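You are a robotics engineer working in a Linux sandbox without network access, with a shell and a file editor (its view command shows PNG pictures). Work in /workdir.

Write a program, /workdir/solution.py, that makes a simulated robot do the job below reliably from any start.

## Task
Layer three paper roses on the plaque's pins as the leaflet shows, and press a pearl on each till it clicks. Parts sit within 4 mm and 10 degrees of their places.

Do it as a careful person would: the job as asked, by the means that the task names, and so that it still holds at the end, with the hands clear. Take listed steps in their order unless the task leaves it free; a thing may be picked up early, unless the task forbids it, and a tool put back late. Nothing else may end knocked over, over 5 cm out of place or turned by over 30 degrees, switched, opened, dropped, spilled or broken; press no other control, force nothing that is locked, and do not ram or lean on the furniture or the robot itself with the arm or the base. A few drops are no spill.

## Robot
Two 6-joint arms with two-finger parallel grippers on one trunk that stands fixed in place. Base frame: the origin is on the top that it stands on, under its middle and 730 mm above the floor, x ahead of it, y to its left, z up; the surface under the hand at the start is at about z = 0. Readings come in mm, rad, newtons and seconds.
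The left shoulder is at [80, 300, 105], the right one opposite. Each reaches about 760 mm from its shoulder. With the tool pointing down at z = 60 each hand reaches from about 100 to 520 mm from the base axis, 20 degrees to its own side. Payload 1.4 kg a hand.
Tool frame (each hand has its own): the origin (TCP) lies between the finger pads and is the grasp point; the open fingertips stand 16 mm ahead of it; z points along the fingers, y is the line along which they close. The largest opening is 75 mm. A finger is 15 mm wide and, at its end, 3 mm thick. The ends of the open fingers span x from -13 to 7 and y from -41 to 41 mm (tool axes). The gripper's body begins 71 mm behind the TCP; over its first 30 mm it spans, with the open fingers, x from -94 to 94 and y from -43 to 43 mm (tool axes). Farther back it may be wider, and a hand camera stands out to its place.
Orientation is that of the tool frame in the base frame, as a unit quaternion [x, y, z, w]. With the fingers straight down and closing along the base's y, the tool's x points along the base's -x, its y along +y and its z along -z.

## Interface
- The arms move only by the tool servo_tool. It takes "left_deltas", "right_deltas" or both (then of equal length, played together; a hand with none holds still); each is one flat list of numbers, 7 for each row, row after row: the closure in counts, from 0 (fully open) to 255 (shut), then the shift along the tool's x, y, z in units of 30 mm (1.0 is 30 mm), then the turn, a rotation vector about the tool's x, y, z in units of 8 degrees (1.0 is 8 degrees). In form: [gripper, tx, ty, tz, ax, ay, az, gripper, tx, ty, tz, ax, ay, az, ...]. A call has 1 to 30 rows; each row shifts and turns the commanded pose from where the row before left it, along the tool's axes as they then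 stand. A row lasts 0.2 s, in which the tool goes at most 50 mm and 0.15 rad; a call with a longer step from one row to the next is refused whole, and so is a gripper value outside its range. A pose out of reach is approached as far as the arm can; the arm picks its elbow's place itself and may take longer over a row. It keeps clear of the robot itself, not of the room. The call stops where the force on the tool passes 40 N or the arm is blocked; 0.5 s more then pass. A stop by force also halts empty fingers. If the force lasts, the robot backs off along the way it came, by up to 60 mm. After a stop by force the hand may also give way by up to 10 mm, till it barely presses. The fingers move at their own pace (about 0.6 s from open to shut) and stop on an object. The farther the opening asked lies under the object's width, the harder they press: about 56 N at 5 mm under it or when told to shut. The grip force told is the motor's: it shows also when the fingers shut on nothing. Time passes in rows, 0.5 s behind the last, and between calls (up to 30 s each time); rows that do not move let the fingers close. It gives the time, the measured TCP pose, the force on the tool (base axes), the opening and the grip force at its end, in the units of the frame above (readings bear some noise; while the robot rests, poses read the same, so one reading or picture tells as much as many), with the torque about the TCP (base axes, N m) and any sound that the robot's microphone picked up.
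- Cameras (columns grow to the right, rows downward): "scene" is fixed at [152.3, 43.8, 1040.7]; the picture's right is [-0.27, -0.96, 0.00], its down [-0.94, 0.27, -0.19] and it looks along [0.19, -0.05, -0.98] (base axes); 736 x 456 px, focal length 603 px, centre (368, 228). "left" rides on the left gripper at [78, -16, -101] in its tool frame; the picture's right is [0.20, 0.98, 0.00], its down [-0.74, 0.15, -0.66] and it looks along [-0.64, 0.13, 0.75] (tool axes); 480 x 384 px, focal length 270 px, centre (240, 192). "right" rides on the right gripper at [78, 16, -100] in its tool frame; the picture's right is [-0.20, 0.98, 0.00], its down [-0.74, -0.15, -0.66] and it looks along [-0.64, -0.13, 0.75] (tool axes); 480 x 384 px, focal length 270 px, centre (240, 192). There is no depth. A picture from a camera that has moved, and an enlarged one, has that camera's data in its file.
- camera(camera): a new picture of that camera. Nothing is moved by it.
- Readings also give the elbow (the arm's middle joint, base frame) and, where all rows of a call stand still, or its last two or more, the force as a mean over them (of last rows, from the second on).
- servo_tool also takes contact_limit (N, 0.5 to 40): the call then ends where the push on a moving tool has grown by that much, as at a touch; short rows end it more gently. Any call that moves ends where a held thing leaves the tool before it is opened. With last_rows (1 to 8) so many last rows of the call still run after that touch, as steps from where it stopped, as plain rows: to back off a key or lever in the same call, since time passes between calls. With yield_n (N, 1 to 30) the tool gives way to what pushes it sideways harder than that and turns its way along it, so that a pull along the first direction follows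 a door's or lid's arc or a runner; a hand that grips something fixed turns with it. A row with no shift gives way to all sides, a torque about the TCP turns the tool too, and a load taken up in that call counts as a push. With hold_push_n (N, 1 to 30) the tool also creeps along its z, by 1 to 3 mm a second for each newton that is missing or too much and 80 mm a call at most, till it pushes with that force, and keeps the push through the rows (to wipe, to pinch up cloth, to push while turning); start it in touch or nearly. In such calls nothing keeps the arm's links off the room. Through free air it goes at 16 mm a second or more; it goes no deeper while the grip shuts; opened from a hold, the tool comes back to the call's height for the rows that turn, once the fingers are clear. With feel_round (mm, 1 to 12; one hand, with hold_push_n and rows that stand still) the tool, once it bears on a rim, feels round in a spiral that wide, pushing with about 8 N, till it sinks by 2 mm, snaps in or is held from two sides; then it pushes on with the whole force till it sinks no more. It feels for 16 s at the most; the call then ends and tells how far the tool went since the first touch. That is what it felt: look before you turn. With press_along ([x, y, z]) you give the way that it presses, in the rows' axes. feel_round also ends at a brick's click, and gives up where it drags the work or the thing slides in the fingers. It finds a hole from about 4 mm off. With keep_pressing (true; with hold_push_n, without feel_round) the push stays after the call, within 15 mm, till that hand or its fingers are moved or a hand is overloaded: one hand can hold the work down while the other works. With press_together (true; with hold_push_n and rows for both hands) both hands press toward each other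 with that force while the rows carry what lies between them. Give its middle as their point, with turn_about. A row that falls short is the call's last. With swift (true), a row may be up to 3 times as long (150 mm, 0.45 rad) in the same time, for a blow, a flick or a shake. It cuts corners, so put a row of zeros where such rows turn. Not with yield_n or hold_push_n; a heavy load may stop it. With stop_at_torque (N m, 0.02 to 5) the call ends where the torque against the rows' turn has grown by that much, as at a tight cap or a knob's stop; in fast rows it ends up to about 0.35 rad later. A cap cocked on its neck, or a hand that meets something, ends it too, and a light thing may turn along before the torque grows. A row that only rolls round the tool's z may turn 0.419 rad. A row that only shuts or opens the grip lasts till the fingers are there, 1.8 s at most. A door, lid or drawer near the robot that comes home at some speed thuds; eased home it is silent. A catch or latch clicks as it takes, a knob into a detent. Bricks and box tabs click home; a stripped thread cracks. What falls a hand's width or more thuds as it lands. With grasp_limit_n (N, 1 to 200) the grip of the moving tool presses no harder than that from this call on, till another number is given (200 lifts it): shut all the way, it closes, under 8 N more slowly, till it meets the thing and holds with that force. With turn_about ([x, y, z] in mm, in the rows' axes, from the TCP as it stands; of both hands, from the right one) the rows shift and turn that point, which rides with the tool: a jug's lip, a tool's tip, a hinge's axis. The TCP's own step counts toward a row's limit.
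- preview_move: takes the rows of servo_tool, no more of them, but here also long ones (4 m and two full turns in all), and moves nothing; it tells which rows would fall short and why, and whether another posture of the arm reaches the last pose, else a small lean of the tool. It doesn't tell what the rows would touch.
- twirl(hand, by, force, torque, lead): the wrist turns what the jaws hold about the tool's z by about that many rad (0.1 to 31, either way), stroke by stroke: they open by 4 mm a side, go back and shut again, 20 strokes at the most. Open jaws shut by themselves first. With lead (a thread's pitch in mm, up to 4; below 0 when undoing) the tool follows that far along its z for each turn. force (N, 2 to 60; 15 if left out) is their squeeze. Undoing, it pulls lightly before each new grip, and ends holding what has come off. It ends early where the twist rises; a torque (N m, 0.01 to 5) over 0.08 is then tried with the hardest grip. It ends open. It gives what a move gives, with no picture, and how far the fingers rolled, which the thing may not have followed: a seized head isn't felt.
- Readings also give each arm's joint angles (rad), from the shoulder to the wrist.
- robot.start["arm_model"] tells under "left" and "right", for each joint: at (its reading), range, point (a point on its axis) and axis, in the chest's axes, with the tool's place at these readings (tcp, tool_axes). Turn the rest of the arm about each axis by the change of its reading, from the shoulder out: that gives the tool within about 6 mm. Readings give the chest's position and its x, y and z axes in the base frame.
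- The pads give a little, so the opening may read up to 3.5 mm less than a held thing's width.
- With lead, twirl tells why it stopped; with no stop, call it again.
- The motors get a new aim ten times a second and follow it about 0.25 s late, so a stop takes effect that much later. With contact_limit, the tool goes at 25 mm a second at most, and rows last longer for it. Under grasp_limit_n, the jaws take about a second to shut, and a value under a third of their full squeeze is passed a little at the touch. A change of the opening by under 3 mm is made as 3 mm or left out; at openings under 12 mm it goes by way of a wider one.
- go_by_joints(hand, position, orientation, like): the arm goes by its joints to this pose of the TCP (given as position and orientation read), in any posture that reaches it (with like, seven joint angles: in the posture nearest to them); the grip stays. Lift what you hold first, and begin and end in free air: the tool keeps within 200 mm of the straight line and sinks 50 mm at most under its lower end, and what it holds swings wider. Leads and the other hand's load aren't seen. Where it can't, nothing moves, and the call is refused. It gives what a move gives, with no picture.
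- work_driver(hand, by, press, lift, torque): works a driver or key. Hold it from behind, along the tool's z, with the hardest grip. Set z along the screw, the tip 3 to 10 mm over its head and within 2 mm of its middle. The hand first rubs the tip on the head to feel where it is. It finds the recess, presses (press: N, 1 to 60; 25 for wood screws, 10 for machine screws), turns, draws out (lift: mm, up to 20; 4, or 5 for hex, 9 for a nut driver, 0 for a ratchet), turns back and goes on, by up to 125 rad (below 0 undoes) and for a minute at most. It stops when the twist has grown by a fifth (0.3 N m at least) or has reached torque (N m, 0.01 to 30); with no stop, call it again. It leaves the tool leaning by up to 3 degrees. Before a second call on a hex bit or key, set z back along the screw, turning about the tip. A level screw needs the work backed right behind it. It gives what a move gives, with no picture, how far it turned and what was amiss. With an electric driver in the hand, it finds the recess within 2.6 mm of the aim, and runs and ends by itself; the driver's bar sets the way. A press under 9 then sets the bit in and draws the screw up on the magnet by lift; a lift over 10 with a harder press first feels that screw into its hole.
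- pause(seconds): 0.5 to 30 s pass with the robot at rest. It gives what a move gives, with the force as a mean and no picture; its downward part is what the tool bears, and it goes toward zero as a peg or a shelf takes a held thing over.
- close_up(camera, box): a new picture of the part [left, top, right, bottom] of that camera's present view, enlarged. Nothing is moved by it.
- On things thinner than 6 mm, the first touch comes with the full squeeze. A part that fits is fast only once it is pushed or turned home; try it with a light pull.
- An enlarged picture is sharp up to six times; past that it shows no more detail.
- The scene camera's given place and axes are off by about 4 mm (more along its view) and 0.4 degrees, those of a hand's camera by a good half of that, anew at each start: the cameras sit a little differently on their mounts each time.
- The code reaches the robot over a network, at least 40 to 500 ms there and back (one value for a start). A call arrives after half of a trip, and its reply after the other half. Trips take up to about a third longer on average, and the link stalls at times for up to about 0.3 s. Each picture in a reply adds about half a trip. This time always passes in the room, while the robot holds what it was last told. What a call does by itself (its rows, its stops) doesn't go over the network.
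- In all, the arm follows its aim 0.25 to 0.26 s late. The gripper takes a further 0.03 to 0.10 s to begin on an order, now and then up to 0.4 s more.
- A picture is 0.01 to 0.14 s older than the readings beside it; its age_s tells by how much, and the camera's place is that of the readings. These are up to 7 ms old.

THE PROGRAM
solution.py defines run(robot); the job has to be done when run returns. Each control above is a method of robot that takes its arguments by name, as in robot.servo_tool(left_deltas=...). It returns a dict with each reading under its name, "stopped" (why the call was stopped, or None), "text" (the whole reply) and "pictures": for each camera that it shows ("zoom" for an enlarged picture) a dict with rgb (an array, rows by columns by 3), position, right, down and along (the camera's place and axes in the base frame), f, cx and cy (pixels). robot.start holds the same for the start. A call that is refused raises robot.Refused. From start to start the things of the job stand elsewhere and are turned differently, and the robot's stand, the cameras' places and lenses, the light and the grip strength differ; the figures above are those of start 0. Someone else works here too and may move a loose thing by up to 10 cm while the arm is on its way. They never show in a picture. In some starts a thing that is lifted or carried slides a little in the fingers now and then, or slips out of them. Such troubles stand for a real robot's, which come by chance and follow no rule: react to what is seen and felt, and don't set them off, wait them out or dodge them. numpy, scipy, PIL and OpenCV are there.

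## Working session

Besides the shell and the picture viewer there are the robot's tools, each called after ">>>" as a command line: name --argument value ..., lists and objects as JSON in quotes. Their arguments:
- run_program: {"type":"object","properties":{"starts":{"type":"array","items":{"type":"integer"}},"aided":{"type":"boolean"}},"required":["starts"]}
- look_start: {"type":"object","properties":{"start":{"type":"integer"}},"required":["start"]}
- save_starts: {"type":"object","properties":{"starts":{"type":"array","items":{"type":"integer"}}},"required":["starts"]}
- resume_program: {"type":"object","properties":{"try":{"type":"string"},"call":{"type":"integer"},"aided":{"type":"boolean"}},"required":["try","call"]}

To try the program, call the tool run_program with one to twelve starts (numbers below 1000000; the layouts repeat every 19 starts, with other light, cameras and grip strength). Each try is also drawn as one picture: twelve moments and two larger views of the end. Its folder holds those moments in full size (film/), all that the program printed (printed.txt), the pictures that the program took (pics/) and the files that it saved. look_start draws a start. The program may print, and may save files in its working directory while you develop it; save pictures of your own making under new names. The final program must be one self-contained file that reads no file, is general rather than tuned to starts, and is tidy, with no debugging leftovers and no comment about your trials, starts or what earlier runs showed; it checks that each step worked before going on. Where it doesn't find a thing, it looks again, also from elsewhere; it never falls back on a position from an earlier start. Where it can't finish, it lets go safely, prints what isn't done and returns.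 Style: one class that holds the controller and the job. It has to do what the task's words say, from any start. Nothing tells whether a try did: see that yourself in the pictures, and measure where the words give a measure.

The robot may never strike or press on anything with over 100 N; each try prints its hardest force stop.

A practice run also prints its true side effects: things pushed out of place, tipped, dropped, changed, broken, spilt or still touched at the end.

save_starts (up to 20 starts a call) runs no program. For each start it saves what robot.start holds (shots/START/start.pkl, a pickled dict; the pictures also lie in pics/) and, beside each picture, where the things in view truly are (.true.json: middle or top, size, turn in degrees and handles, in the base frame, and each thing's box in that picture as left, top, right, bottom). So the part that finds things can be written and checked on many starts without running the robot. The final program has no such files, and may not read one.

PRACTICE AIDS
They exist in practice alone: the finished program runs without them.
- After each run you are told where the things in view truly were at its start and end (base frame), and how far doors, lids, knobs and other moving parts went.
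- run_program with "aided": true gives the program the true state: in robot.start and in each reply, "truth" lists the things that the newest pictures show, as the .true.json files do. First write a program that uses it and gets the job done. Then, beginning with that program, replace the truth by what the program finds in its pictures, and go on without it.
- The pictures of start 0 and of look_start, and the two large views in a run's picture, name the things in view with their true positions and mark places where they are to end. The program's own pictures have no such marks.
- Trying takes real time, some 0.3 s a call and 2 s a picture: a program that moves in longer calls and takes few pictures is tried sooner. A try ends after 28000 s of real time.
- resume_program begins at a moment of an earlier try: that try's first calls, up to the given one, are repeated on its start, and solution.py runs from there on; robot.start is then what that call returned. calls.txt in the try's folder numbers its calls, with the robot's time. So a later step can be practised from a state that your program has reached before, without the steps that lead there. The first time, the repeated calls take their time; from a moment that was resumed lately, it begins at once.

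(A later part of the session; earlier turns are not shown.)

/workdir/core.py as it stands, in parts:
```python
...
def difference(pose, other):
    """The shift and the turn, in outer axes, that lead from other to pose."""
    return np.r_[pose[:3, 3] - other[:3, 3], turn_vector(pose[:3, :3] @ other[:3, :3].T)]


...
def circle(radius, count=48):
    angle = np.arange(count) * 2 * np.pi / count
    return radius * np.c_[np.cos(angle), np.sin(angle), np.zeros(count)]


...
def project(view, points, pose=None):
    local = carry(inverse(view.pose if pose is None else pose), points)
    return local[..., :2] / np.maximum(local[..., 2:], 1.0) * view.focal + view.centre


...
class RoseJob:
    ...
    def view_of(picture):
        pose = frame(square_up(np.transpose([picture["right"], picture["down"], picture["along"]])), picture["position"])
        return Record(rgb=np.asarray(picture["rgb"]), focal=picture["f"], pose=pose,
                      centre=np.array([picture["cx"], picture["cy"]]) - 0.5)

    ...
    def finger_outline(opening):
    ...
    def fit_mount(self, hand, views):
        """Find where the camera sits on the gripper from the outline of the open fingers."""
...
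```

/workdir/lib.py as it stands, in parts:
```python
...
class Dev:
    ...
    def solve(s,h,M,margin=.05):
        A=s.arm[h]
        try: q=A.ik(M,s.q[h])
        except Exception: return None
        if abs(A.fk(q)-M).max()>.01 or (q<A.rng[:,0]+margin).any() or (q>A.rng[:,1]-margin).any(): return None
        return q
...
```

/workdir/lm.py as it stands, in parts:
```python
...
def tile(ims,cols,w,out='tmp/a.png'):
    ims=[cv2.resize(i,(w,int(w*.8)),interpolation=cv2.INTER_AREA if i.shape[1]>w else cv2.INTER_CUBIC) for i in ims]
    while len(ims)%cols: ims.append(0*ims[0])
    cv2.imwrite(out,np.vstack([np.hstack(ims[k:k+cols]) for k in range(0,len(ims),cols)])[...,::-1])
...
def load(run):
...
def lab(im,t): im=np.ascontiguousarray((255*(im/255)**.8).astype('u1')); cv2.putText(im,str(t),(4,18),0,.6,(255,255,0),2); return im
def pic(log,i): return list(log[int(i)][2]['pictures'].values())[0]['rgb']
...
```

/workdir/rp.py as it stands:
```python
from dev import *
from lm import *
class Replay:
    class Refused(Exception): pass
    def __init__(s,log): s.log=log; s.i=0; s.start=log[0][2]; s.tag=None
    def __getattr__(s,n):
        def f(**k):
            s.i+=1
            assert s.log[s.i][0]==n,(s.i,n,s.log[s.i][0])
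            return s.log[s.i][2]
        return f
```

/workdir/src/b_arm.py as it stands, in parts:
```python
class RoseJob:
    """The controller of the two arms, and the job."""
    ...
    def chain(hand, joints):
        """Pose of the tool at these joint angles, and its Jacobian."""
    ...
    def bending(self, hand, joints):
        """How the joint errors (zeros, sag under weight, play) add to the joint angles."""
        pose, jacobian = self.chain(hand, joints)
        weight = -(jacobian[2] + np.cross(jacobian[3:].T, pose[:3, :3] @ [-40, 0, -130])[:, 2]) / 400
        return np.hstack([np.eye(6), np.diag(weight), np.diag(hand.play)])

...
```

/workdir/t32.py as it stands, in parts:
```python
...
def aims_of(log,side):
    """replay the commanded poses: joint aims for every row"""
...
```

```bash
cd /workdir && for s in 13 18 32; do echo == $s; grep -B7 -A1 "missed it" runs/022_start$s/out.txt | cut -c1-190; done
```

```text
== 13
[915  1244] plan pearl white [ 560.  -325.8    6.9] tilt 90 az 125 n1 q[0.98 0.85 0.   0.81] | right head 10 (bear -1 r 484) lean 36 end 36 crowd 1.4 0.2s
[920  1253]   inspect False pearl white [ 561.2 -326.1    6.9] tilt 90 az 109 n1 q[0.98 0.77 0.   0.71]
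[920  1253] plan pearl white [ 561.2 -326.1    6.9] tilt 90 az 109 n1 q[0.98 0.77 0.   0.71] | right head 10 (bear -1 r 485) lean 28 end 28 crowd 0.1 0.2s
[924  1257]   inspect False pearl white [ 560.1 -325.9    6.9] tilt 90 az 125 n1 q[0.99 0.78 0.   0.8 ]
[924  1257] plan pearl white [ 560.1 -325.9    6.9] tilt 90 az 125 n1 q[0.99 0.78 0.   0.8 ] | right head 10 (bear -1 r 484) lean 36 end 36 crowd 1.4 0.2s
[928  1262]   inspect True pearl white [ 560.  -325.9    6.9] tilt 90 az 122 n1 q[0.99 0.73 0.   0.74]
[935  1276]   grip opening 28.1
[935  1276] TROUBLE RuntimeError('the fingers have missed it') ['grip', 'grip']
[939  1281]    found pearl white [ 570.5 -322.4    6.9] tilt 90 az 133 n1 q[0.98 0.87 0.   0.89] 
== 18
[578   939]    unnamed ['medium', 'small'] pink [535. 151.  16.]
[578   939]   inspect False small pink [531.  147.9  18.8] tilt 61 az 116 n1 q[1. 0. 0. 0.]
[583   952]    found small pink [535.9 149.   16. ] tilt 0 az 0 n1 q[0.99 1.   0.   0.  ] 
[583   952] plan small pink [535.9 149.   16. ] tilt 0 az 0 n1 q[0.99 1.   0.   0.  ] | left head 90 (bear -17 r 494) lean 0 end None crowd 0.0 0.3s
[587   963]   inspect True small pink [535.9 149.1  16. ] tilt 0 az 180 n2 q[1.   0.98 0.   0.  ]
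[611   994]   centred 20 calls; aim -0.32 at [-5.63  5.85 31.77] moved [0.05 0.11] clarity 3.22
[614  1004]   grip opening 39.1
[614  1004] TROUBLE RuntimeError('the fingers have missed it') ['grip_upright', 'grip', 'grip']
[618  1012]    found small pink [535.9 149.1  16. ] tilt 0 az 0 n1 q[0.99 1.   0.   0.  ] 
--
[678  1102]   check [-0.04  0.  ] base-pin [ 0.38  0.31 -5.25] axis [2.81 1.03] open 23.9
[683  1109]   seated True (0.0, np.float64(2.8516127226565513))
[683  1109] ===== small 1
[683  1109] plan small yellow [492.4 109.1  16. ] tilt 0 az -180 n1 q[1.   0.98 0.   0.  ] | left head -110 (bear -23 r 467) lean 4 end None crowd 0.0 0.7s
[687  1117]   inspect True small yellow [492.3 109.1  16. ] tilt 0 az -0 n2 q[0.99 0.98 0.   0.  ]
[710  1148]   centred 20 calls; aim -0.19 at [-1.82 -6.75 37.35] moved [-0.04 -0.59] clarity 2.74
[713  1157]   grip opening 39.1
[713  1157] TROUBLE RuntimeError('the fingers have missed it') ['grip_upright', 'grip', 'grip']
[717  1164]    found small yellow [492.3 109.2  16. ] tilt 0 az -0 n1 q[1.   0.99 0.   0.  ] 
[717  1164] plan small yellow [492.3 109.2  16. ] tilt 0 az -0 n1 q[1.   0.99 0.   0.  ] | left head 60 (bear -23 r 466) lean 4 end None crowd 0.0 0.6s
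[721  1174]    unnamed ['pearl'] white [397. 107.  16.]
[722  1174]   inspect True small yellow [492.3 109.2  16. ] tilt 0 az 0 n2 q[1.   0.99 0.   0.  ]
[747  1209]   centred 20 calls; aim -0.19 at [ 2.39  4.62 36.01] moved [-0.2   0.09] clarity 3.77
[750  1218]   grip opening 39.1
[750  1218] TROUBLE RuntimeError('the fingers have missed it') ['grip_upright', 'grip', 'grip']
[754  1225]    found small yellow [492.4 109.   16. ] tilt 0 az 180 n1 q[1.   0.99 0.   0.  ] 
== 32
[919  1240]   lined 5 calls [ 0.07 -0.06 16.56] plaque [ 339.62 -110.16   -0.08]
[924  1246]    !! servo_tool None ['heard: snap']
[925  1247]   bore 38 [ 0.23 -0.27 -1.28] clicked True
[925  1247] ===== pearl 2
[925  1247] plan pearl white [ 560.3 -325.9    6.9] tilt 90 az 124 n1 q[0.98 0.88 0.   0.8 ] | right head 10 (bear -1 r 483) lean 36 end 36 crowd 0.8 0.2s
[929  1254]   inspect True pearl white [ 559.7 -325.9    6.9] tilt 90 az 121 n1 q[0.99 0.74 0.   0.76]
[933  1263]   grip opening 27.6
[933  1263] TROUBLE RuntimeError('the fingers have missed it') ['grip', 'grip']
[937  1269]    found pearl white [ 560.7 -323.1    6.9] tilt 90 az 120 n1 q[0.99 0.9  0.   0.9 ] 
[937  1269] plan pearl white [ 560.7 -323.1    6.9] tilt 90 az 120 n1 q[0.99 0.9  0.   0.9 ] | right head -0 (bear -1 r 483) lean 28 end 28 crowd 0.0 0.3s
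[941  1277]   inspect True pearl white [ 560.6 -323.     6.9] tilt 90 az 118 n1 q[0.98 0.83 0.   0.81]
[947  1289]   grip opening 27.6
[947  1289] TROUBLE RuntimeError('the fingers have missed it') ['grip', 'grip']
[951  1294]    found pearl white [ 562.8 -318.6    6.9] tilt 90 az 116 n1 q[0.99 0.92 0.   0.92] 
```

```bash
cd /workdir && for s in 13 25; do echo == $s; grep -B14 -A1 "sit straight" runs/022_start$s/out.txt | cut -c1-170; done; grep -h "robot's body\|other arm" runs/0*/out.txt -l | xargs -I{} sh -c "echo {} \$(grep -c 'would meet' {})"
```

```text
== 13
[864  1175] plan pearl white [261.9  49.5  16. ] tilt 0 az -0 n1 q[0.97 0.85 0.   0.88] | right head 60 (bear 63 r 412) lean 0 end None crowd 0.0 0.2s
[871  1195]   inspect True pearl white [262.   49.5  16. ] tilt 0 az -0 n1 q[0.98 0.73 0.   0.83]
[893  1219]   centred 20 calls; aim 2.04 at [ 1.47  3.27 22.17] moved [ 0.06 -0.23] clarity 4.06
[894  1223]   grip opening 12.7
[896  1223]   hold [ 1.13  2.52 22.22] rise 0.0 push -0.65 clarity 3.87
[899  1226]   centred 2 calls; aim 2.89 at [ 1.37  2.58 22.34] moved [ 0.67 -0.3 ] clarity 4.06
[900  1229]   grip opening 12.7
[902  1229]   hold [ 1.31  2.63 22.28] rise 0.0 push -0.12 clarity 3.85
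[905  1232]   centred 2 calls; aim 2.7 at [ 1.46  2.72 22.3 ] moved [ 0.06 -0.12] clarity 4.07
[906  1235]   grip opening 12.7
[908  1235]   hold [ 1.26  2.6  22.33] rise 0.0 push -0.06 clarity 3.89
[911  1238]   centred 2 calls; aim 2.68 at [ 1.42  2.65 22.35] moved [ 0.14 -0.03] clarity 4.09
[912  1242]   grip opening 12.7
[914  1242]   hold [ 1.42  2.66 22.39] rise 0.0 push -0.05 clarity 4.05
[915  1244] TROUBLE RuntimeError("it doesn't sit straight in the fingers") ['grip_upright']
[915  1244] plan pearl white [ 560.  -325.8    6.9] tilt 90 az 125 n1 q[0.98 0.85 0.   0.81] | right head 10 (bear -1 r 484) lean 36 end 36 crowd 1.4 0.2s
== 25
[352   499] plan large yellow [256.3 479.8  16. ] tilt 0 az -0 n1 q[0.99 0.97 0.   0.  ] | left head 40 (bear 42 r 255) lean 0 end None crowd 0.0 0.3s
[356   506]   inspect True large yellow [256.2 480.3  16. ] tilt 0 az -180 n2 q[0.99 0.97 0.   0.  ]
[373   524]   centred 15 calls; aim -1.74 at [-0.51 -1.02 19.8 ] moved [-0.02 -0.09] clarity 3.33
[374   528]   grip opening 45.8
[376   528]   hold [-0.3  -4.77 17.6 ] rise 2.23 push -3.04 clarity 2.88
[383   535]   centred 6 calls; aim -2.71 at [ 0.07 -2.71 19.99] moved [ 2.23 -3.04] clarity 3.29
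[384   538]   grip opening 45.5
[386   538]   hold [ 0.2  -2.78 19.85] rise 0.24 push -0.24 clarity 3.3
[389   541]   centred 2 calls; aim -2.59 at [ 0.11 -2.72 20.11] moved [ 0.24 -0.15] clarity 3.38
[390   545]   grip opening 46.2
[392   545]   hold [ 0.27 -2.61 19.91] rise 0.31 push 0.01 clarity 3.29
[395   548]   centred 2 calls; aim -2.71 at [ 0.32 -2.71 20.26] moved [0.08 0.12] clarity 3.3
[396   551]   grip opening 45.5
[398   551]   hold [ 0.47 -2.82 20.08] rise 0.31 push -0.01 clarity 3.23
[399   554] TROUBLE RuntimeError("it doesn't sit straight in the fingers") ['grip_upright']
[403   558]    found medium pink [244.2 417.8  16. ] tilt 0 az 0 n1 q[1.   0.99 0.   0.  ] 
runs/018_start5/out.txt 1
runs/018_start6/out.txt 1
runs/018_start900/out.txt 99
runs/019_start13/out.txt 73
runs/019_start903/out.txt 2
runs/022_start25/out.txt 49
runs/022_start6/out.txt 7
runs/022_start903/out.txt 2
```

```bash
cd /workdir && cat t32.py; python t32.py 022_start18 left 586 613 | cut -c1-220
```

```text
from rp import *
def aims_of(log,side):
    """replay the commanded poses: joint aims for every row"""
    class R: start=log[0][2]
    J=RoseJob(R); H=J.hands[side]; pose=J.chain(H,H.aim)[0]; q=H.aim.copy(); out={}
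    for i,(n,k,r) in enumerate(log):
        if n=='go_by_joints' and k['hand']==side:
            pose=frame(Rotation.from_quat(k['orientation']).as_matrix(),k['position']); q=np.delete(k['like'],2); out[i]=(q[None].copy(),J.joints_of(H,r))
        if n=='servo_tool' and side+'_deltas' in k:
            A=[]
            for row in np.reshape(k[side+'_deltas'],(-1,7)):
                pose=pose@frame(turn(row[4:]*rad(8)),row[1:4]*30)
                for _ in range(4):
                    p,Jm=J.chain(H,q); q=q+np.linalg.solve(Jm,difference(pose,p))
                A.append(q.copy())
            out[i]=(np.array(A),J.joints_of(H,r))
    return J,H,out
if __name__=='__main__':
    np.set_printoptions(precision=1,suppress=True,linewidth=220)
    log=load(sys.argv[1]); J,H,out=aims_of(log,sys.argv[2]); last=None
    for i,(A,q) in out.items():
        if int(sys.argv[3])<=i<=int(sys.argv[4]) and last is not None:
            print(i,len(A),'lead',(A[max(-2,-len(A))]-last)*1e3,'went',(q-last)*1e3,'slack',(A[-1]-q)*1e3,'dz',(J.chain(H,q)[0]-J.chain(H,last)[0])[:3,3])
        last=q
    print(q, J.chain(H,out[int(sys.argv[3])+1][1] if int(sys.argv[3])+1 in out else q)[1][:3])
588 9 lead [  13.2   15.4  155.2 -128.8   14.4    4. ] went [  2.1   8.1 114.2 -99.5   2.7   0.1] slack [  3.6 -17.   21.9 -14.2  -2.9   3.9] dz [ -1.4  -0.3 -32.6]
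589 4 lead [  2.6  20.1  10.6   8.3 -18.4   2.2] went [  0.    5.8 -11.4   6.3  -7.1  -0.1] slack [  2.6 -13.5  22.  -13.4   1.7   2.3] dz [ 0.4 -1.3  0.5]
590 4 lead [ 2.6 17.3 10.6 10.8 14.6  2.2] went [ -1.2  10.3 -26.3  12.4   0.1   0.1] slack [  3.8 -17.5  36.9 -16.8   2.1   2.1] dz [2.4 0.1 1.8]
591 4 lead [ 2.6 20.3 10.6 18.4 -1.5  2.2] went [ -1.   16.9 -15.5  24.    0.4   0. ] slack [  3.7 -20.5  26.1 -20.7  -2.    2.2] dz [-3.3  1.3 -4. ]
594 4 lead [ 3.9 -3.6 -6.2 18.3 -1.4  3. ] went [  1.    4.5 -47.5  27.7  -0.4   0. ] slack [  2.9  -8.2  41.3 -24.4  -1.    3. ] dz [ 3.3 -1.3  9.8]
595 4 lead [ 2.6 31.9 10.6 13.1 -1.5  2.2] went [ -0.7  36.6 -49.1  31.1   0.2  -0. ] slack [  3.4 -28.2  59.8 -33.   -1.7   2.2] dz [ 0.6  0.3 -4.9]
596 4 lead [  2.6  20.8  10.6  17.7 -17.6   2.2] went [ -0.4  10.6 -37.3  25.5  -4.8  -0.1] slack [  3.  -13.1  48.  -22.7  -0.3   2.3] dz [ 0.8 -0.8  4.5]
597 4 lead [ 2.6 29.8 10.6 12.1 -1.4  2.2] went [-0.5  8.5 -9.9  8.1 -0.6  0.1] slack [ 3.1 -1.9 20.5 -4.3 -0.8  2.1] dz [-0.4  0.2 -1.5]
600 4 lead [  4.1   2.1 -19.    4.  -17.9   2.6] went [  0.9   1.3 -16.4   2.3  -1.6  -0.2] slack [ 3.3  0.8 -2.5  1.7 -4.   2.8] dz [ 2.4 -1.2  3.5]
601 4 lead [  2.6  18.8  10.6   1.7 -18.8   2.2] went [ 1.2 -1.1 -1.6 -0.2 -5.   0. ] slack [ 1.4 -4.6 12.3  1.8 -1.2  2.2] dz [ 0.1 -1.5  1.1]
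602 4 lead [ 2.6 23.9 10.6  1.8 14.4  2.2] went [ 0.8 -3.9  8.3 -5.3  4.6  0. ] slack [ 1.9 -0.1  2.3  7.1 -2.8  2.2] dz [-0.1  0.4 -0.4]
603 4 lead [ 2.6 23.3 10.6  7.1 -1.8  2.2] went [-0.4  0.4  4.7 -0.7  0.2  0.1] slack [ 3.1 -3.4  5.9  7.8 -1.9  2.1] dz [-0.7  0.4 -1.4]
606 4 lead [  4.9   2.9 -12.9   7.8 -19.4   3.3] went [-0.   1.8 -4.7  3.8 -6.9  0. ] slack [ 4.9  1.1 -8.2  4.   0.   3.3] dz [-0.3 -1.1  0.6]
607 4 lead [  2.6  -9.3  10.6   4.  -17.3   2.2] went [-1.   0.2 -0.6  1.5 -5.1 -0.1] slack [ 3.6 -9.5 11.2  2.5  0.   2.3] dz [-0.3 -0.3  0.3]
608 4 lead [ 2.6 -9.3 10.6  2.5 -1.4  2.2] went [-0.   0.5 -1.4  0.5  0.1 -0.1] slack [ 2.6 -9.8 12.   2.  -1.4  2.3] dz [ 0.1 -0.   0.1]
609 4 lead [ 2.6 -9.3 10.6  2.  -1.4  2.2] went [-0.  -0.1 -0.2 -0.2 -0.   0. ] slack [ 2.7 -9.2 10.8  2.1 -1.4  2.2] dz [0.1 0.  0.1]
612 8 lead [ 2.7 -9.2 10.8  2.1 -1.4  2.2] went [ 0.1  0.6 -1.7 -0.1  0.   0. ] slack [ 2.6 -9.8 12.5  2.2 -1.4  2.2] dz [ 0.3 -0.1  0.1]
613 2 lead [ 2.6 -9.8 12.5  2.2 -1.4  2.2] went [ 0.1 -2.   3.7 -3.4 -0.   0.1] slack [ 2.5 -7.9  8.8  5.6 -1.3  2.1] dz [ 0.2 -0.1  0. ]
[-0.9 -0.4  1.9  1.4  1.6  0. ] [[ 127.    54.  -103.4 -159.1 -126.5   33.9]
 [-104.3   62.7 -120.  -184.6  107.8  -28.1]
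 [   0.  -144.3 -252.   -14.7    3.8   -1. ]]
```

```bash
cd /workdir && cat > t73.py <<'E'
from rp import *
ims=[]
for run,side in (('022_start13','right'),('022_start25','left'),('022_start10','left')):
    L=load(run)
    class Rb: start=L[0][2]
    J=RoseJob(Rb); H=J.hands[side]; v=J.view_of(L[0][2]['pictures'][side]); told=H.mount; J.fit_mount(H,[v]); print(run,side,difference(H.mount,told)*[1,1,1,57,57,57],v.focal,v.centre,H.opening)
    im=cv2.resize(v.rgb,None,fx=3,fy=3,interpolation=cv2.INTER_CUBIC); im=lab(im,run)
    for p in project(v,J.finger_outline(75)[0],H.mount): cv2.circle(im,tuple(((p+.5)*3-.5).round().astype(int)),2,(255,255,0),-1)
    for p in project(v,J.finger_outline(75)[0],told): cv2.circle(im,tuple(((p+.5)*3-.5).round().astype(int)),1,(255,0,0),-1)
    ims.append(im[540:1152])
cv2.imwrite('tmp/a.png',np.vstack(ims)[...,::-1])
E
python t73.py; for d in runs/022_*; do echo $d $(grep "centred" $d/out.txt | awk '{for(i=1;i<=NF;i++) if($i=="aim") printf "%s ",$(i+1)}'); done
```

```text
022_start13 right [ 1.18  1.17 -1.61 -0.06 -0.21  0.17] 270.1 [239.5 191.5] 75.0
022_start25 left [ 2.61 -0.27 -1.13 -0.29 -0.13  0.03] 270.1 [239.5 191.5] 75.0
022_start10 left [-0.94 -3.3  -4.27  0.03 -0.16 -0.31] 270.1 [239.5 191.5] 75.0
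runs/022_start10 0.0 0.7 0.82 1.15 0.66 0.63 0.0 0.96 1.0 0.96 0.95 0.75 0.49 0.53 0.56
runs/022_start12 0.0 0.73 0.46 0.24 0.59 0.89 0.87 0.52 0.35 0.26 0.34 0.45 0.32 0.32 0.33
runs/022_start13 0.0 0.76 0.64 0.93 0.86 1.37 0.91 1.04 0.0 0.61 0.77 0.63 0.97 0.99 1.68 2.47 2.04 2.89 2.7 2.68 2.04 2.1
runs/022_start14 0.0 0.0 -0.03 0.19 0.11 -0.16 0.14 -0.13 -0.04 0.5 -0.04 0.09 0.53 0.91 -0.15 -0.17 0.87
runs/022_start16 0.0 0.0 -0.3 0.22 -0.56 -0.75 -1.13 -0.04 0.4 -1.4 -1.2 -1.25 -1.21 -1.18
runs/022_start18 0.0 0.0 0.48 0.83 -0.21 0.08 -0.08 -0.35 1.1 1.45 -0.32 -0.32 -0.19 -0.19 -0.19 1.29 -0.16 1.23 1.31
runs/022_start25 0.0 -2.17 -2.65 0.0 0.5 1.44 -1.19 -2.94 -1.74 -2.71 -2.59 -2.71 -1.74 -1.11 -0.76 -0.82 1.27 -0.85 -0.85 -0.5 1.42 -0.33
runs/022_start32 0.0 0.63 0.89 1.0 1.23 0.81 1.04 0.0 0.77 0.67 0.81 1.06 1.06 0.8 0.69 0.9 1.04 0.8
runs/022_start6 0.0 0.0 0.07 0.58 0.6 1.68 0.5 0.65 0.59 0.48 1.33 0.61 0.79 0.71 1.75 2.03 0.73 0.66 0.58
runs/022_start8 0.0 0.0 -0.0 -0.61 -1.07 -1.12 -0.78 -0.91 -1.18 -1.36 -1.39 -1.35 -1.29 -1.24 -1.17 -1.33 0.37
runs/022_start901 0.0 -0.4 -1.23 -0.95 -1.36 -0.91 -1.36 -1.17 -1.14 -1.08
runs/022_start903 0.0 0.0 -0.01 0.19 0.04 0.23 0.28 0.38 0.29 0.26 0.26 0.27 0.05
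```

View /workdir/tmp/a.png

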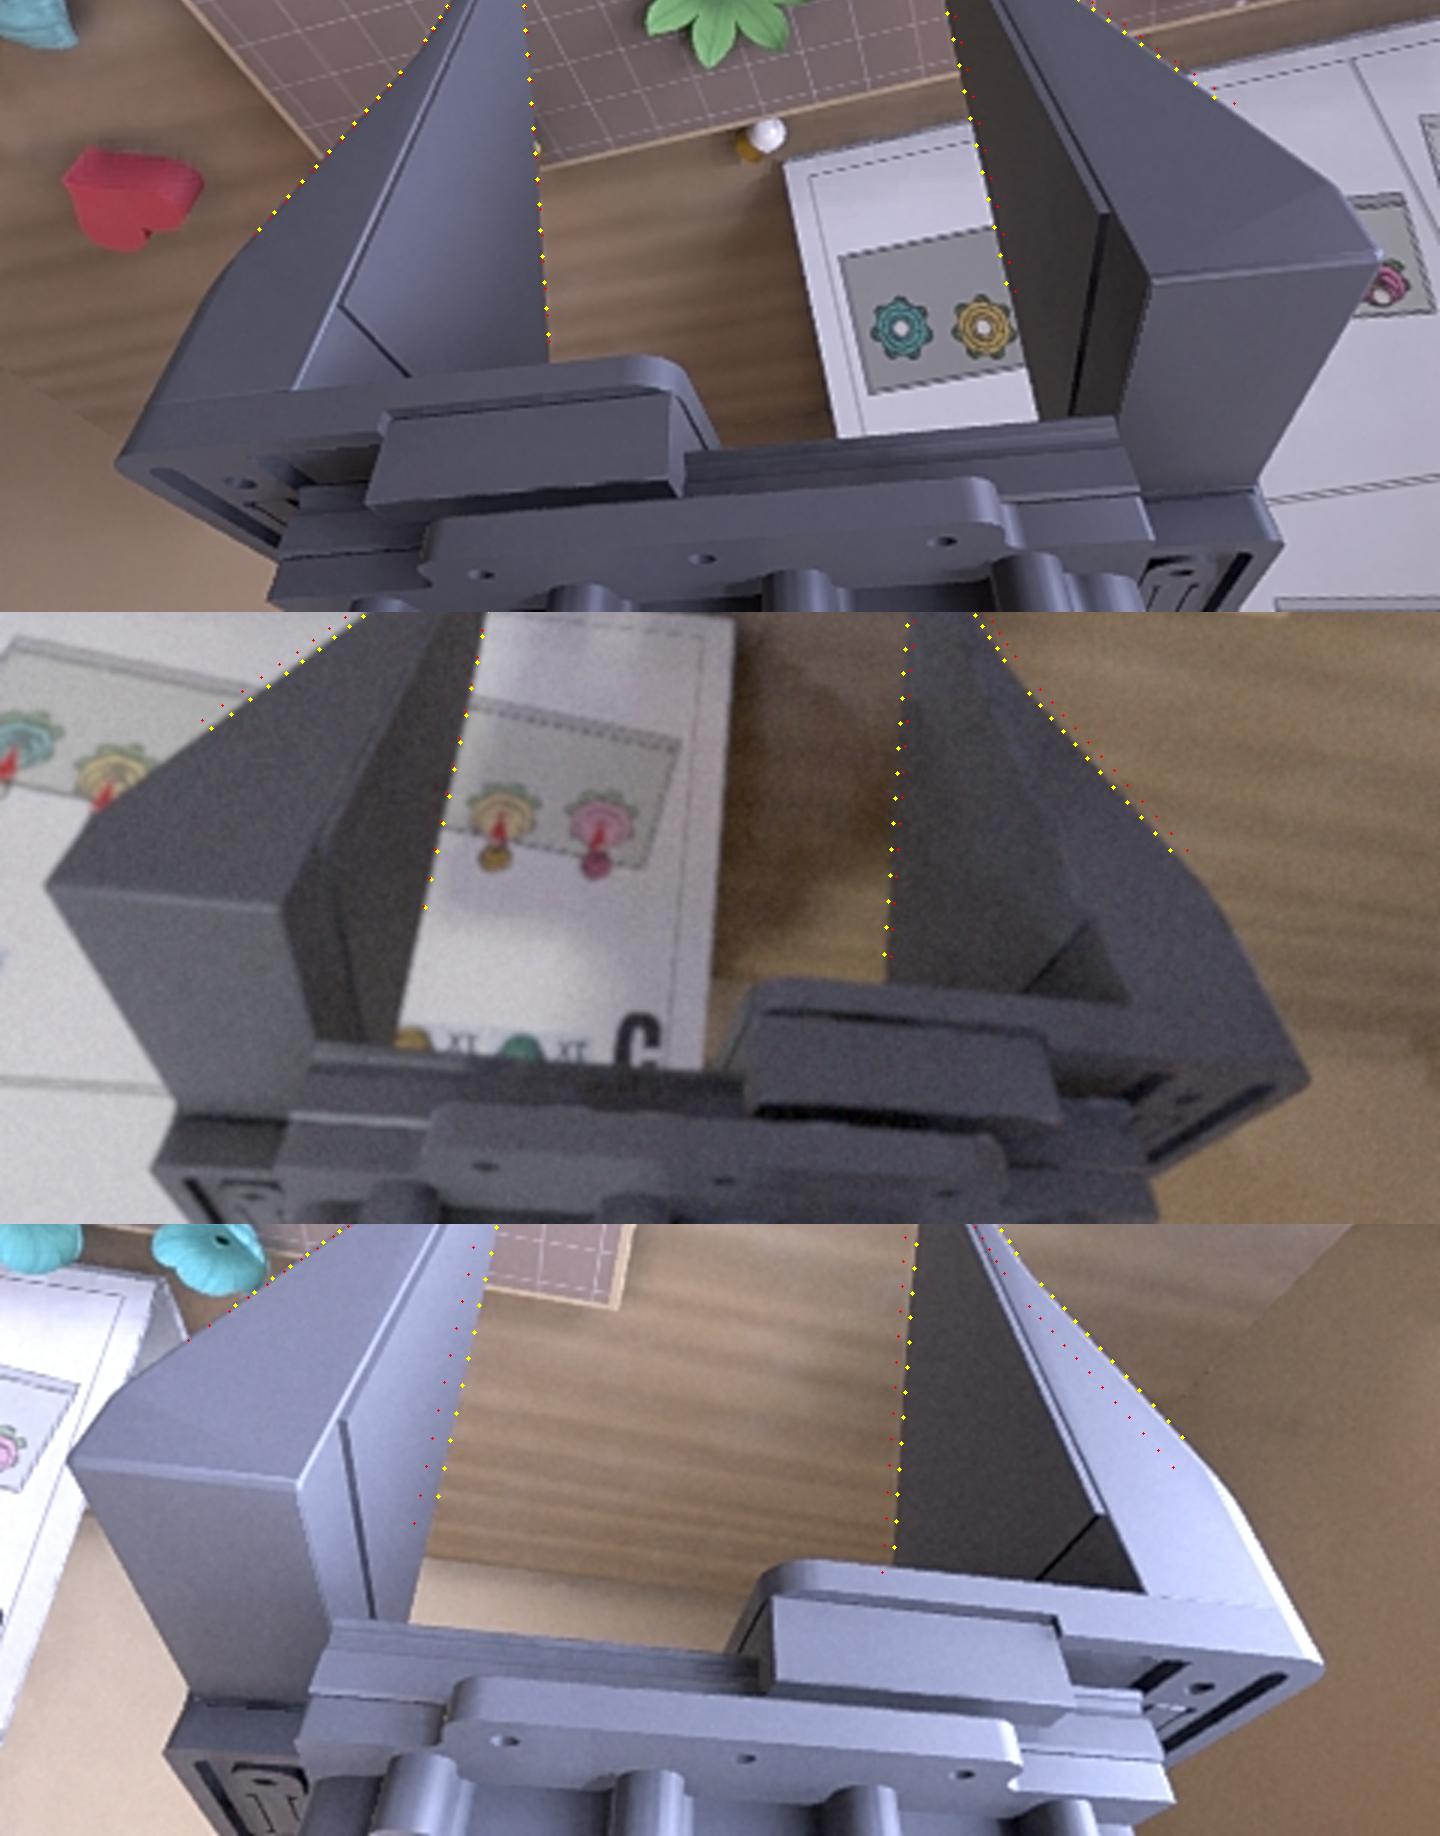

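```bash
cd /workdir && cat > t74.py <<'E'
from rp import *
from t32 import aims_of
np.set_printoptions(precision=3,suppress=True,linewidth=220)
log=load('022_start18'); J,H,out=aims_of(log,'left')
for i,(A,q) in out.items():
    if 583<=i<=600 or 686<=i<=692: print(i,q,A[-1],log[i][2]['left_position'],J.chain(H,A[-1])[0][:3,3])
# slack of the elbow and shoulder against the elbow angle, all runs
rows=[]
for d in sorted(glob.glob('runs/022_*')):
    log=load(d[5:])
    for side in SIDES:
        J,H,out=aims_of(log,side); last=None
        for i,(A,q) in out.items():
            if log[i][0]!='servo_tool' or log[i][2]['stopped'] or 'reach' in log[i][2]['text']: break
            if last is not None and len(A)==4: rows.append((q[2],(q-last)[2],(A[-1]-q)[2],(A[-1]-q)[1]))
            last=q
rows=np.array(rows)
for lo in np.arange(.4,2.4,.1):
    r=rows[(rows[:,0]>=lo)&(rows[:,0]<lo+.1)]
    if len(r): print(round(lo,1),len(r),'elbow went',np.percentile(r[:,1],[2,50,98])*1e3,'slack',np.percentile(r[:,2],[2,50,98])*1e3)
E
python t74.py
```

```text
584 [0.208 0.929 0.724 1.496 1.587 1.758] [0.212 0.905 0.768 1.472 1.586 1.761] [528.1, 159.7, 62.2] [525.284 157.963  62.259]
585 [0.207 0.927 0.726 1.494 1.587 1.758] [0.212 0.905 0.768 1.472 1.586 1.761] [528.1, 160.0, 62.3] [525.284 157.963  62.259]
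588 [0.209 0.935 0.84  1.395 1.59  1.758] [0.213 0.918 0.862 1.381 1.587 1.762] [526.7, 159.7, 29.7] [525.868 157.638  32.241]
589 [0.209 0.941 0.829 1.401 1.583 1.758] [0.212 0.928 0.851 1.388 1.585 1.76 ] [527.1, 158.4, 30.2] [526.041 157.637  30.837]
590 [0.208 0.951 0.803 1.414 1.583 1.758] [0.212 0.934 0.84  1.397 1.585 1.76 ] [529.5, 158.5, 32.0] [526.067 157.708  30.763]
591 [0.207 0.968 0.787 1.438 1.583 1.758] [0.211 0.948 0.813 1.417 1.581 1.76 ] [526.2, 159.8, 28.0] [526.271 157.641  31.087]
594 [0.208 0.973 0.74  1.465 1.583 1.758] [0.211 0.965 0.781 1.441 1.582 1.761] [529.5, 158.5, 37.8] [526.589 157.549  31.328]
595 [0.208 1.009 0.691 1.496 1.583 1.758] [0.211 0.981 0.75  1.463 1.581 1.76 ] [530.1, 158.8, 32.9] [526.741 157.542  31.311]
596 [0.207 1.02  0.653 1.522 1.578 1.758] [0.21  1.007 0.701 1.499 1.578 1.76 ] [530.9, 158.0, 37.4] [526.931 157.292  31.709]
597 [0.207 1.028 0.643 1.53  1.578 1.758] [0.21  1.027 0.664 1.526 1.577 1.76 ] [530.5, 158.2, 35.9] [527.048 157.268  31.821]
600 [0.208 1.03  0.627 1.532 1.576 1.758] [0.211 1.031 0.624 1.534 1.572 1.761] [532.9, 157.0, 39.4] [532.495 154.786  39.81 ]
688 [ 0.473  0.858  0.981  1.326  1.52  -1.468] [ 0.479  0.833  1.007  1.312  1.52  -1.459] [486.9, 121.0, 28.7] [484.36  119.068  33.479]
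689 [ 0.472  0.859  0.967  1.341  1.513 -1.468] [ 0.476  0.844  0.992  1.323  1.51  -1.462] [486.3, 120.6, 31.5] [484.399 118.669  32.091]
690 [ 0.47   0.868  0.955  1.355  1.506 -1.468] [ 0.475  0.852  0.977  1.335  1.507 -1.462] [485.1, 120.8, 30.5] [484.454 118.623  32.221]
0.6 24 elbow went [-43.708  -2.128  10.689] slack [-14.077   2.357  54.338]
0.7 60 elbow went [-46.519  -1.793   3.089] slack [ 1.185  7.652 50.516]
0.8 46 elbow went [-32.806  -1.421   2.31 ] slack [-5.299  9.736 43.517]
0.9 112 elbow went [-16.072  -0.607   3.611] slack [-7.479 -1.631 25.57 ]
1.0 457 elbow went [-6.719 -0.082  6.033] slack [-15.115  -2.43   10.598]
1.1 158 elbow went [-7.204 -0.035 17.153] slack [-24.876  -2.088   8.46 ]
1.2 135 elbow went [-1.946 -0.222  5.802] slack [-21.227  -1.099  15.441]
1.3 186 elbow went [-3.654 -0.164  1.3  ] slack [-11.612  -3.27    9.415]
1.4 125 elbow went [-1.52  -0.066  2.274] slack [-10.036  -2.976   3.435]
1.5 159 elbow went [-2.365 -0.046  2.097] slack [-10.072  -1.877   8.142]
1.6 143 elbow went [-1.582 -0.164  0.962] slack [-9.71  -4.741  9.525]
1.7 112 elbow went [-11.757  -0.116   1.163] slack [-9.175 -3.097 11.753]
1.8 207 elbow went [-6.411 -0.121  0.933] slack [-9.391 -1.718  9.114]
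1.9 80 elbow went [-1.329 -0.108  1.128] slack [-6.672 -1.037  6.819]
2.0 208 elbow went [-1.143  0.     1.728] slack [-8.919 -2.5    7.242]
2.1 68 elbow went [-1.294 -0.068  1.211] slack [-6.456 -2.408  8.216]
2.2 58 elbow went [-1.157 -0.027  0.732] slack [-8.914 -3.475  7.138]
2.3 43 elbow went [-1.406 -0.054  0.888] slack [-10.24   -4.029   4.286]
```

```bash
cd /workdir && cat > t75.py <<'E'
from rp import *
from t32 import aims_of
np.set_printoptions(precision=1,suppress=True,linewidth=220)
def fit(J,H,data,p0):
    X=[];y=[]
    for A,q,last in data:
        pose,Jm=J.chain(H,A[-2]); S=np.eye(6); S[:3,3:]=np.cross(np.eye(3),pose[:3,3]-p0).T
        B=np.linalg.solve(Jm,S); w=np.diag(J.bending(H,q)[:,6:12])
        d=A[-2]-last; k=max(-6,-len(A))
        for j in range(6):
            s=np.sign(d[j])
            if s*(q-last)[j]>.004 and s*(A[-2]-A[k])[j]>=0 and np.all(s*np.diff(A[:-1,j])>=-1e-5):
                r=np.zeros(24); r[j]=s; r[6:12]=-B[j]; r[12+j]=w[j]; r[18+j]=s*abs(w[j]); X.append(r); y.append(A[-2][j]-q[j])
    X=np.array(X);y=np.array(y); P=np.diag(1/np.r_[[.05]*6,[20]*3,[.03]*3,[.02]*6,[.02]*6]**2); W=np.ones(len(y))
    for _ in range(5):
        c=np.linalg.solve((X.T*W)@X/.003**2+P,(X.T*W)@y/.003**2); e=y-X@c; W=1/(1+(e/.005)**2)
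    return f'n{len(y)} f',c[:6]*1e3,'shift',c[6:9],'turn',c[9:12]*1e3,'sag',c[13:16]*1e3,'fw',c[19:22]*1e3,'res',round(np.median(abs(e))*1e3,1)
for d in sorted(glob.glob('runs/022_*')):
    log=load(d[5:])
    for side in SIDES:
        J,H,out=aims_of(log,side); last=None; seg=[[]]; ok=True
        p0=J.chain(H,H.aim)[0][:3,3]
        for i,(A,q) in out.items():
            if log[i][0]=='go_by_joints': seg.append([]); ok=True
            elif log[i][2]['stopped'] or 'reach' in log[i][2]['text']: ok=False
            elif ok and last is not None and 4<=len(A)<30 and np.allclose(A[-2],A[-3],atol=1e-5): seg[-1].append((A,q,last))
            last=q
        for k,s in enumerate(seg):
            if len(s)>40: print(d[9:],side[0],k,p0 if k==0 else '',*fit(J,H,s,p0))
E
python t75.py
```

```text
start10 l 0 [396.6 293.  113.2] n135 f [ 8.7  0.6 10.2 11.7 15.5  7.9] shift [ 0.5  0.1 -0.3] turn [ 1.3 -0.5 -1.7] sag [ -4.2  -0.7 -29.9] fw [24.2 14.2 10.9] res 2.0
start10 r 0 [ 398.7 -294.4  121.6] n436 f [ 7.4  6.7 14.6 14.  15.5 10.2] shift [-0.7 -0.  -0.6] turn [-0.6  1.4 -2.5] sag [-4.6  0.2 -9.1] fw [19.3  3.4 21.7] res 2.7
start12 l 0 [398.2 292.5 110.6] n317 f [ 9.9  4.1  3.6 14.8 15.3 16.5] shift [-0.1 -0.6  0.1] turn [-1.2 -1.2 -1.3] sag [-0.2 -5.3  7.2] fw [20.9 23.4 23.3] res 2.2
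start12 r 0 [ 396.9 -294.4  125.2] n523 f [ 9.9 -0.2 10.  11.5 11.9 15. ] shift [ 0.4  0.3 -2.4] turn [0.  3.  2.3] sag [-6.7 -2.5  1.4] fw [26.  11.2 23.8] res 2.7
start13 l 0 [398.  293.3 113.6] n124 f [ 8.   5.7 22.3 12.5 13.   9. ] shift [-0.  -0.7 -0.5] turn [-4.   0.8 -0.6] sag [-3.7 -6.7 -8.9] fw [19.7 -6.   5. ] res 2.8
start13 r 0 [ 399.  -295.4  121.7] n506 f [ 6.8  2.5  4.1 15.5 14.2 14.5] shift [ 0.6 -0.1  1.9] turn [-2.5  0.4  0.8] sag [ -4.8  -2.1 -30.3] fw [25.6 20.6 31.1] res 2.6
start14 l 0 [398.4 292.7 112.9] n403 f [10.6  1.9 13.1 14.6 12.  14. ] shift [ 0.1 -0.5  0.5] turn [-1.9 -0.2  0.7] sag [-2.1 -5.8 -8.9] fw [23.7  7.7 22.3] res 2.2
start14 r 0 [ 398.3 -294.   122. ] n367 f [ 8.8  3.7 16.4 15.  10.7  9.3] shift [-0.8  1.3 -1.6] turn [ 2.2  5.1 -2.7] sag [-0.1 -4.8 -5.6] fw [21.7  4.4 20.4] res 2.6
start16 l 0 [396.8 293.4 112.6] n720 f [ 8.6 -2.2  9.1 14.3 11.8 13.6] shift [ 1.2 -0.   0.5] turn [ 1.1 -1.7  0. ] sag [ -8.7  -2.  -21. ] fw [29.8 17.5 -7.3] res 2.8
start16 r 0 [ 397.6 -293.7  121.1] n211 f [ 7.5  3.  20.5 12.1 16.3 10.5] shift [-0.4  0.1 -0.2] turn [-1.4  0.5  1.1] sag [-3.2 -1.3 -3.8] fw [22.  -0.2 18.8] res 2.5
start18 l 0 [397.8 294.1 113.5] n408 f [ 7.9 -2.7 -0.3 14.  12.  14.4] shift [2.6 0.6 1.4] turn [-1.1 -3.   0.7] sag [ -2.2 -14.9   8.9] fw [32.5 33.6 -0.9] res 3.1
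start18 r 0 [ 398.2 -293.6  121.8] n272 f [ 9.1  4.3 11.8 14.  15.  13.5] shift [ 0.6 -1.  -0.5] turn [-2.   5.1 -2.8] sag [  2.3  -5.8 -16.1] fw [20.4 10.7 24.1] res 2.7
start25 l 0 [398.  293.7 106.9] n391 f [ 9.2  2.1  1.1 17.1 13.7 12.9] shift [0.6 0.4 0.2] turn [ 1.6 -0.6 -0.8] sag [-0.8 -8.8 -0.6] fw [24.  27.3 21.1] res 2.2
start25 r 0 [ 399.  -293.8  121.4] n144 f [ 9.9  2.7 24.9 17.4 13.5 10. ] shift [1.  0.5 0.8] turn [ 2.8 -2.4  1.5] sag [-4.3 -7.7 -5.4] fw [ 22.2 -12.8  -4.2] res 2.0
start32 l 0 [398.3 293.1 113.7] n129 f [ 7.6  8.  28.  13.  16.4 10.3] shift [ 0.6 -0.   0.1] turn [-1.6 -0.  -0.1] sag [ -1.5  -9.2 -18.6] fw [ 17.9 -11.9   6.6] res 2.6
start32 r 0 [ 398.9 -295.5  121.9] n563 f [ 8.2  9.8  2.6 15.5 14.  14.9] shift [ 0.1 -1.8 -1. ] turn [-1.2  2.1  0.9] sag [-2.5 -2.7 -5. ] fw [16.7 23.3 21.2] res 3.0
start6 l 0 [398.4 293.7 106.6] n429 f [ 9.   1.9 10.3 14.9 14.1 11.1] shift [-0.7  0.5  1.2] turn [ 1.1  1.1 -0.4] sag [ -1.   -8.2 -26.8] fw [24.3 10.1  9.3] res 3.2
start6 r 0 [ 399.2 -293.6  121.4] n147 f [ 7.7  2.2 11.6 15.7 14.4 10.3] shift [ 0.1 -0.5 -0.6] turn [ 1.  -0.8  1.5] sag [-3.9 -2.  -5. ] fw [22.3  8.2 12.7] res 2.0
start8 l 0 [397.7 292.7 113.5] n403 f [10.6  4.6  1.5 13.4 14.5 14.8] shift [-0.8 -0.6 -0.9] turn [-0.6  3.1  1. ] sag [ -3.4   1.4 -19.5] fw [21.8 21.9  7.8] res 2.6
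start8 r 0 [ 398.  -294.7  121.9] n170 f [ 8.8  8.4  4.6 11.3 12.1 13.1] shift [-1.2 -0.3 -0.2] turn [-1.7 -0.6 -3.2] sag [-2.3 -2.5 -8.4] fw [16.  18.3  5.7] res 2.7
start901 l 0 [397.5 292.8 113.5] n310 f [ 9.6  1.  15.7 12.3 15.  15.1] shift [-0.9  0.4 -0.8] turn [0.3 3.6 0.6] sag [ -5.2   0.6 -19.5] fw [27.3 -0.6 13.8] res 2.5
start901 l 2  n176 f [ 8.9  6.4 14.4 14.3 14.9 14.7] shift [-0.5 -0.2 -0.3] turn [ 0.5  1.1 -0.8] sag [-6.7 -0.2 12.3] fw [20.5  7.5 31. ] res 2.0
start901 r 0 [ 398.5 -294.7  121.9] n318 f [ 6.   4.7 -7.9 13.9 12.4 14.9] shift [-1.8  0.2  0.4] turn [ 0.6  1.2 -2.9] sag [ -4.5  -4.6 -16.4] fw [21.5 37.1  6. ] res 3.9
start903 l 2  n166 f [ 7.4  1.3 18.7 12.3 14.9 10.2] shift [-1.1  0.7  0.2] turn [-3.  -1.1  1.6] sag [ -2.8 -11.   11.3] fw [23.4 -3.5  9.6] res 3.4
start903 r 0 [ 398.4 -294.1  121.7] n675 f [ 7.6  3.3  7.6 16.  14.9 10.2] shift [-1.   1.4 -1.1] turn [ 1.5  2.5 -2.3] sag [-0.6 -4.1 -0.6] fw [23.3 16.2 29.3] res 3.2
```

```bash
cd /workdir && sed -n '/===== pearl 2/,$p' runs/022_start32/out.txt | cut -c1-170 | tail -22; python t32.py 022_start32 right 926 950 | cut -c1-200; python - <<'E'
from lm import *
L=load('022_start32')
print([(i,L[i][0],L[i][2].get('right_opening'),L[i][2].get('right_position')) for i in range(926,949) if L[i][0]=='servo_tool'])
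ims=[lab(pic(L,i),i) for i in range(926,952) if L[i][2]['pictures']]
tile(ims[:8],4,400)
E
```

```text
[1018  1407]   grip opening 12.6
[1020  1407]   hold [ 1.89  0.55 22.98] rise 0.0 push -0.99 clarity 3.1
[1023  1411]   check [ 0.63 -0.42] base-pin [-1.09 -1.61  7.09] axis [0.18 0.55] open 12.6
[1023  1411] TROUBLE RuntimeError('it has slid in the fingers') ['thread']
[1024  1413]   put_down
[1032  1423]    found pearl white [ 364.8 -277.7   16. ] tilt 0 az 0 n1 q[0.99 0.88 0.   0.9 ] 
[1032  1423]   put at [ 364.95 -276.96   16.3 ]
[1035  1427]   seated False 0.55
[1035  1427] plan pearl white [ 364.8 -277.7   16. ] tilt 0 az 0 n1 q[0.99 0.88 0.   0.9 ] | right head -0 (bear 8 r 290) lean 12 end None crowd 0.0 0.3s
[1039  1435]   inspect True pearl white [ 364.9 -277.7   16. ] tilt 0 az 0 n1 q[0.99 0.91 0.   0.89]
[1047  1443]   centred 7 calls; aim 0.8 at [ 4.46  1.08 24.51] moved [0.05 0.02] clarity 4.33
[1048  1447]   grip opening 12.4
[1050  1447]   hold [ 4.11  0.61 24.47] rise 0.0 push -0.83 clarity 4.15
[1053  1451]   check [-0.01 -0.09] base-pin [-1.27 -3.41  6.95] axis [0.19 0.17] open 12.4
[1061  1458]   lined 7 calls [1.1  0.48 5.89] plaque [ 339.49 -110.29   -0.03]
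[1066  1464]   sunk 5 calls -0.78 r 305.28
[1068  1464]   check [-0.02 -0.13] base-pin [ 0.06 -0.1  -5.38] axis [1.76 0.03] open 12.4
[1073  1470]   seated True 0.96
[1080  1478]   lined 5 calls [ 0.94  1.03 16.34] plaque [ 339.35 -110.4     0.  ]
[1087  1487]    !! servo_tool None ['heard: snap']
[1088  1488]   bore 38 [-0.67  0.61 -1.16] clicked True
[1089  1494] done [5, 5, 5] cpu 81.79
926 23 lead [-664.6  -51.1  312.7 -876.2 -130.2 -173.4] went [-662.6  -68.   291.6 -854.5 -118.2 -164. ] slack [ 4.3 -6.8  3.5 -4.3  1.6  5.2] dz [ 189.5 -219.   -23.3]
927 1 lead [ 4.3 -6.8  3.5 -4.3  1.6  5.2] went [-0.  -0.2 -0.1  0.   0.3  1.9] slack [ 4.3 -6.6  3.6 -4.3  1.2  3.3] dz [0.  0.  0.1]
930 9 lead [  14.1   55.4  104.3 -137.2   19.9  -10.3] went [   1.7   38.7   77.  -110.2    0.1   -2. ] slack [  6.   -5.7   8.3 -10.1   6.5   6.6] dz [ -1.5   0.8 -32.7]
931 8 lead [  6.   -5.7   8.3 -10.1   6.5   6.6] went [ 0.3 -0.2  0.2  0.2 -0.1  0. ] slack [  5.7  -5.5   8.1 -10.3   6.6   6.5] dz [-0.1  0.2 -0. ]
932 2 lead [  5.7  -5.5   8.1 -10.3   6.6   6.5] went [ 0.   0.2  0.  -0.1  0.  -0. ] slack [  5.7  -5.7   8.1 -10.2   6.6   6.5] dz [-0.   0.  -0.1]
933 7 lead [  3.8 -61.2 -99.8 137.1   0.2   6.7] went [ -2.3 -30.5 -71.3 108.4  -1.9  -0. ] slack [ 6.1 -9.2 -7.5 10.1  2.1  6.7] dz [-0.1 -0.8 27.1]
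934 17 lead [  39.   265.  -818.4 1020.5  151.7  196.8] went [  24.9  241.8 -805.8 1004.3  134.1  170. ] slack [ 7.7  0.4  8.7 -2.9  4.3 12. ] dz [-50.3  -2.2  80.4]
935 1 lead [ 7.7  0.4  8.7 -2.9  4.3 12. ] went [ 0.4 -0.2  0.8 -0.1 -0.1  0. ] slack [ 7.4  0.7  7.9 -2.8  4.4 11.9] dz [-0.1  0.2 -0.1]
938 15 lead [  26.4 -123.5  614.7 -794.8  -13.1  -10.9] went [  12.6 -144.3  600.5 -771.8   -5.3   -6.9] slack [ 7.4 -1.9 -5.3 -4.8  6.1 11.4] dz [ 50.    6.1 -78.4]
939 1 lead [ 7.4 -1.9 -5.3 -4.8  6.1 11.4] went [-0.2 -0.3 -0.4 -0.3  0.1 -0. ] slack [ 7.6 -1.7 -4.9 -4.6  6.  11.5] dz [ 0.2 -0.1  0.3]
942 8 lead [  11.5   47.5   97.4 -133.4   18.1   29. ] went [  -1.2   25.1   78.2 -114.5   -0.2    3.1] slack [ 6.4 -0.2 -0.1  0.4  5.1 10.9] dz [  2.2  -0.4 -27.9]
943 4 lead [  3.8  25.5  -3.5  22.5 -17.2   7.8] went [-1.2  5.9  0.5  0.4 -8.6 -0.1] slack [ 5.  -3.  -4.   2.6  4.6  7.9] dz [-0.7  0.8 -3. ]
944 4 lead [  3.8 -25.8  -3.5   2.    1.8   7.8] went [ 0.2 -0.4 -0.6 -0.3 -0.1  0. ] slack [ 3.6 -3.2 -2.9  2.3  1.9  7.8] dz [0.3 0.1 0.4]
945 8 lead [ 3.6 -3.2 -2.9  2.3  1.9  7.8] went [-0.   0.1 -0.2 -0.2 -0.  -0. ] slack [ 3.6 -3.3 -2.8  2.5  1.9  7.8] dz [0.1 0.  0. ]
946 2 lead [ 3.6 -3.3 -2.8  2.5  1.9  7.8] went [-0.5 -0.1 -0.2 -0.1 -0.2  0. ] slack [ 4.1 -3.3 -2.6  2.7  2.   7.8] dz [ 0.1 -0.2  0.1]
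947 7 lead [   3.8  -56.8 -106.   137.1    1.8    7.8] went [ -1.1 -14.6 -90.5 116.8   0.3  -0.1] slack [  4.9 -16.4   4.4  -1.4   1.5   7.9] dz [ 0.3 -0.6 26.9]
948 15 lead [   3.8  152.9 -599.4  786.6   33.3   31.9] went [  -0.   130.8 -586.7  770.6   18.     7. ] slack [ 3.8 -2.1  6.1 -3.3  2.4  9.4] dz [-52.5  -2.5  80.6]
949 1 lead [ 3.8 -2.1  6.1 -3.3  2.4  9.4] went [-0.7 -0.  -0.  -0.  -0.5  0.1] slack [ 4.5 -2.1  6.1 -3.3  2.9  9.3] dz [-0.  -0.2 -0. ]
[-0.9 -0.4  1.9  1.4  1.6 -0.1] [[  13.5  -46.8 -285.3 -216.9   -3.3   -9.7]
 [ 487.6    1.8   10.7    8.1 -166.6   42.8]
 [  -0.  -467.8 -355.  -112.3   -3.8   -3.5]]
[(926, 'servo_tool', 0.0, [547.6, -313.4, 58.1]), (927, 'servo_tool', 28.0, [547.6, -313.4, 58.2]), (930, 'servo_tool', 28.0, [546.1, -312.6, 25.5]), (931, 'servo_tool', 19.6, [546.0, -312.4, 25.5]), (932, 'servo_tool', 27.6, [546.0, -312.4, 25.4]), (933, 'servo_tool', 27.6, [545.9, -313.2, 52.5]), (934, 'servo_tool', 27.6, [495.6, -315.4, 132.9]), (935, 'servo_tool', 74.6, [495.5, -315.2, 132.8]), (938, 'servo_tool', 74.6, [545.5, -309.1, 54.4]), (939, 'servo_tool', 29.6, [545.7, -309.2, 54.7]), (942, 'servo_tool', 29.6, [547.8, -309.6, 26.8]), (943, 'servo_tool', 29.6, [547.1, -308.8, 23.8]), (944, 'servo_tool', 29.6, [547.4, -308.7, 24.2]), (945, 'servo_tool', 19.6, [547.5, -308.7, 24.2]), (946, 'servo_tool', 27.6, [547.6, -308.9, 24.3]), (947, 'servo_tool', 27.6, [547.9, -309.5, 51.2]), (948, 'servo_tool', 27.6, [495.4, -312.0, 131.8])]
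```

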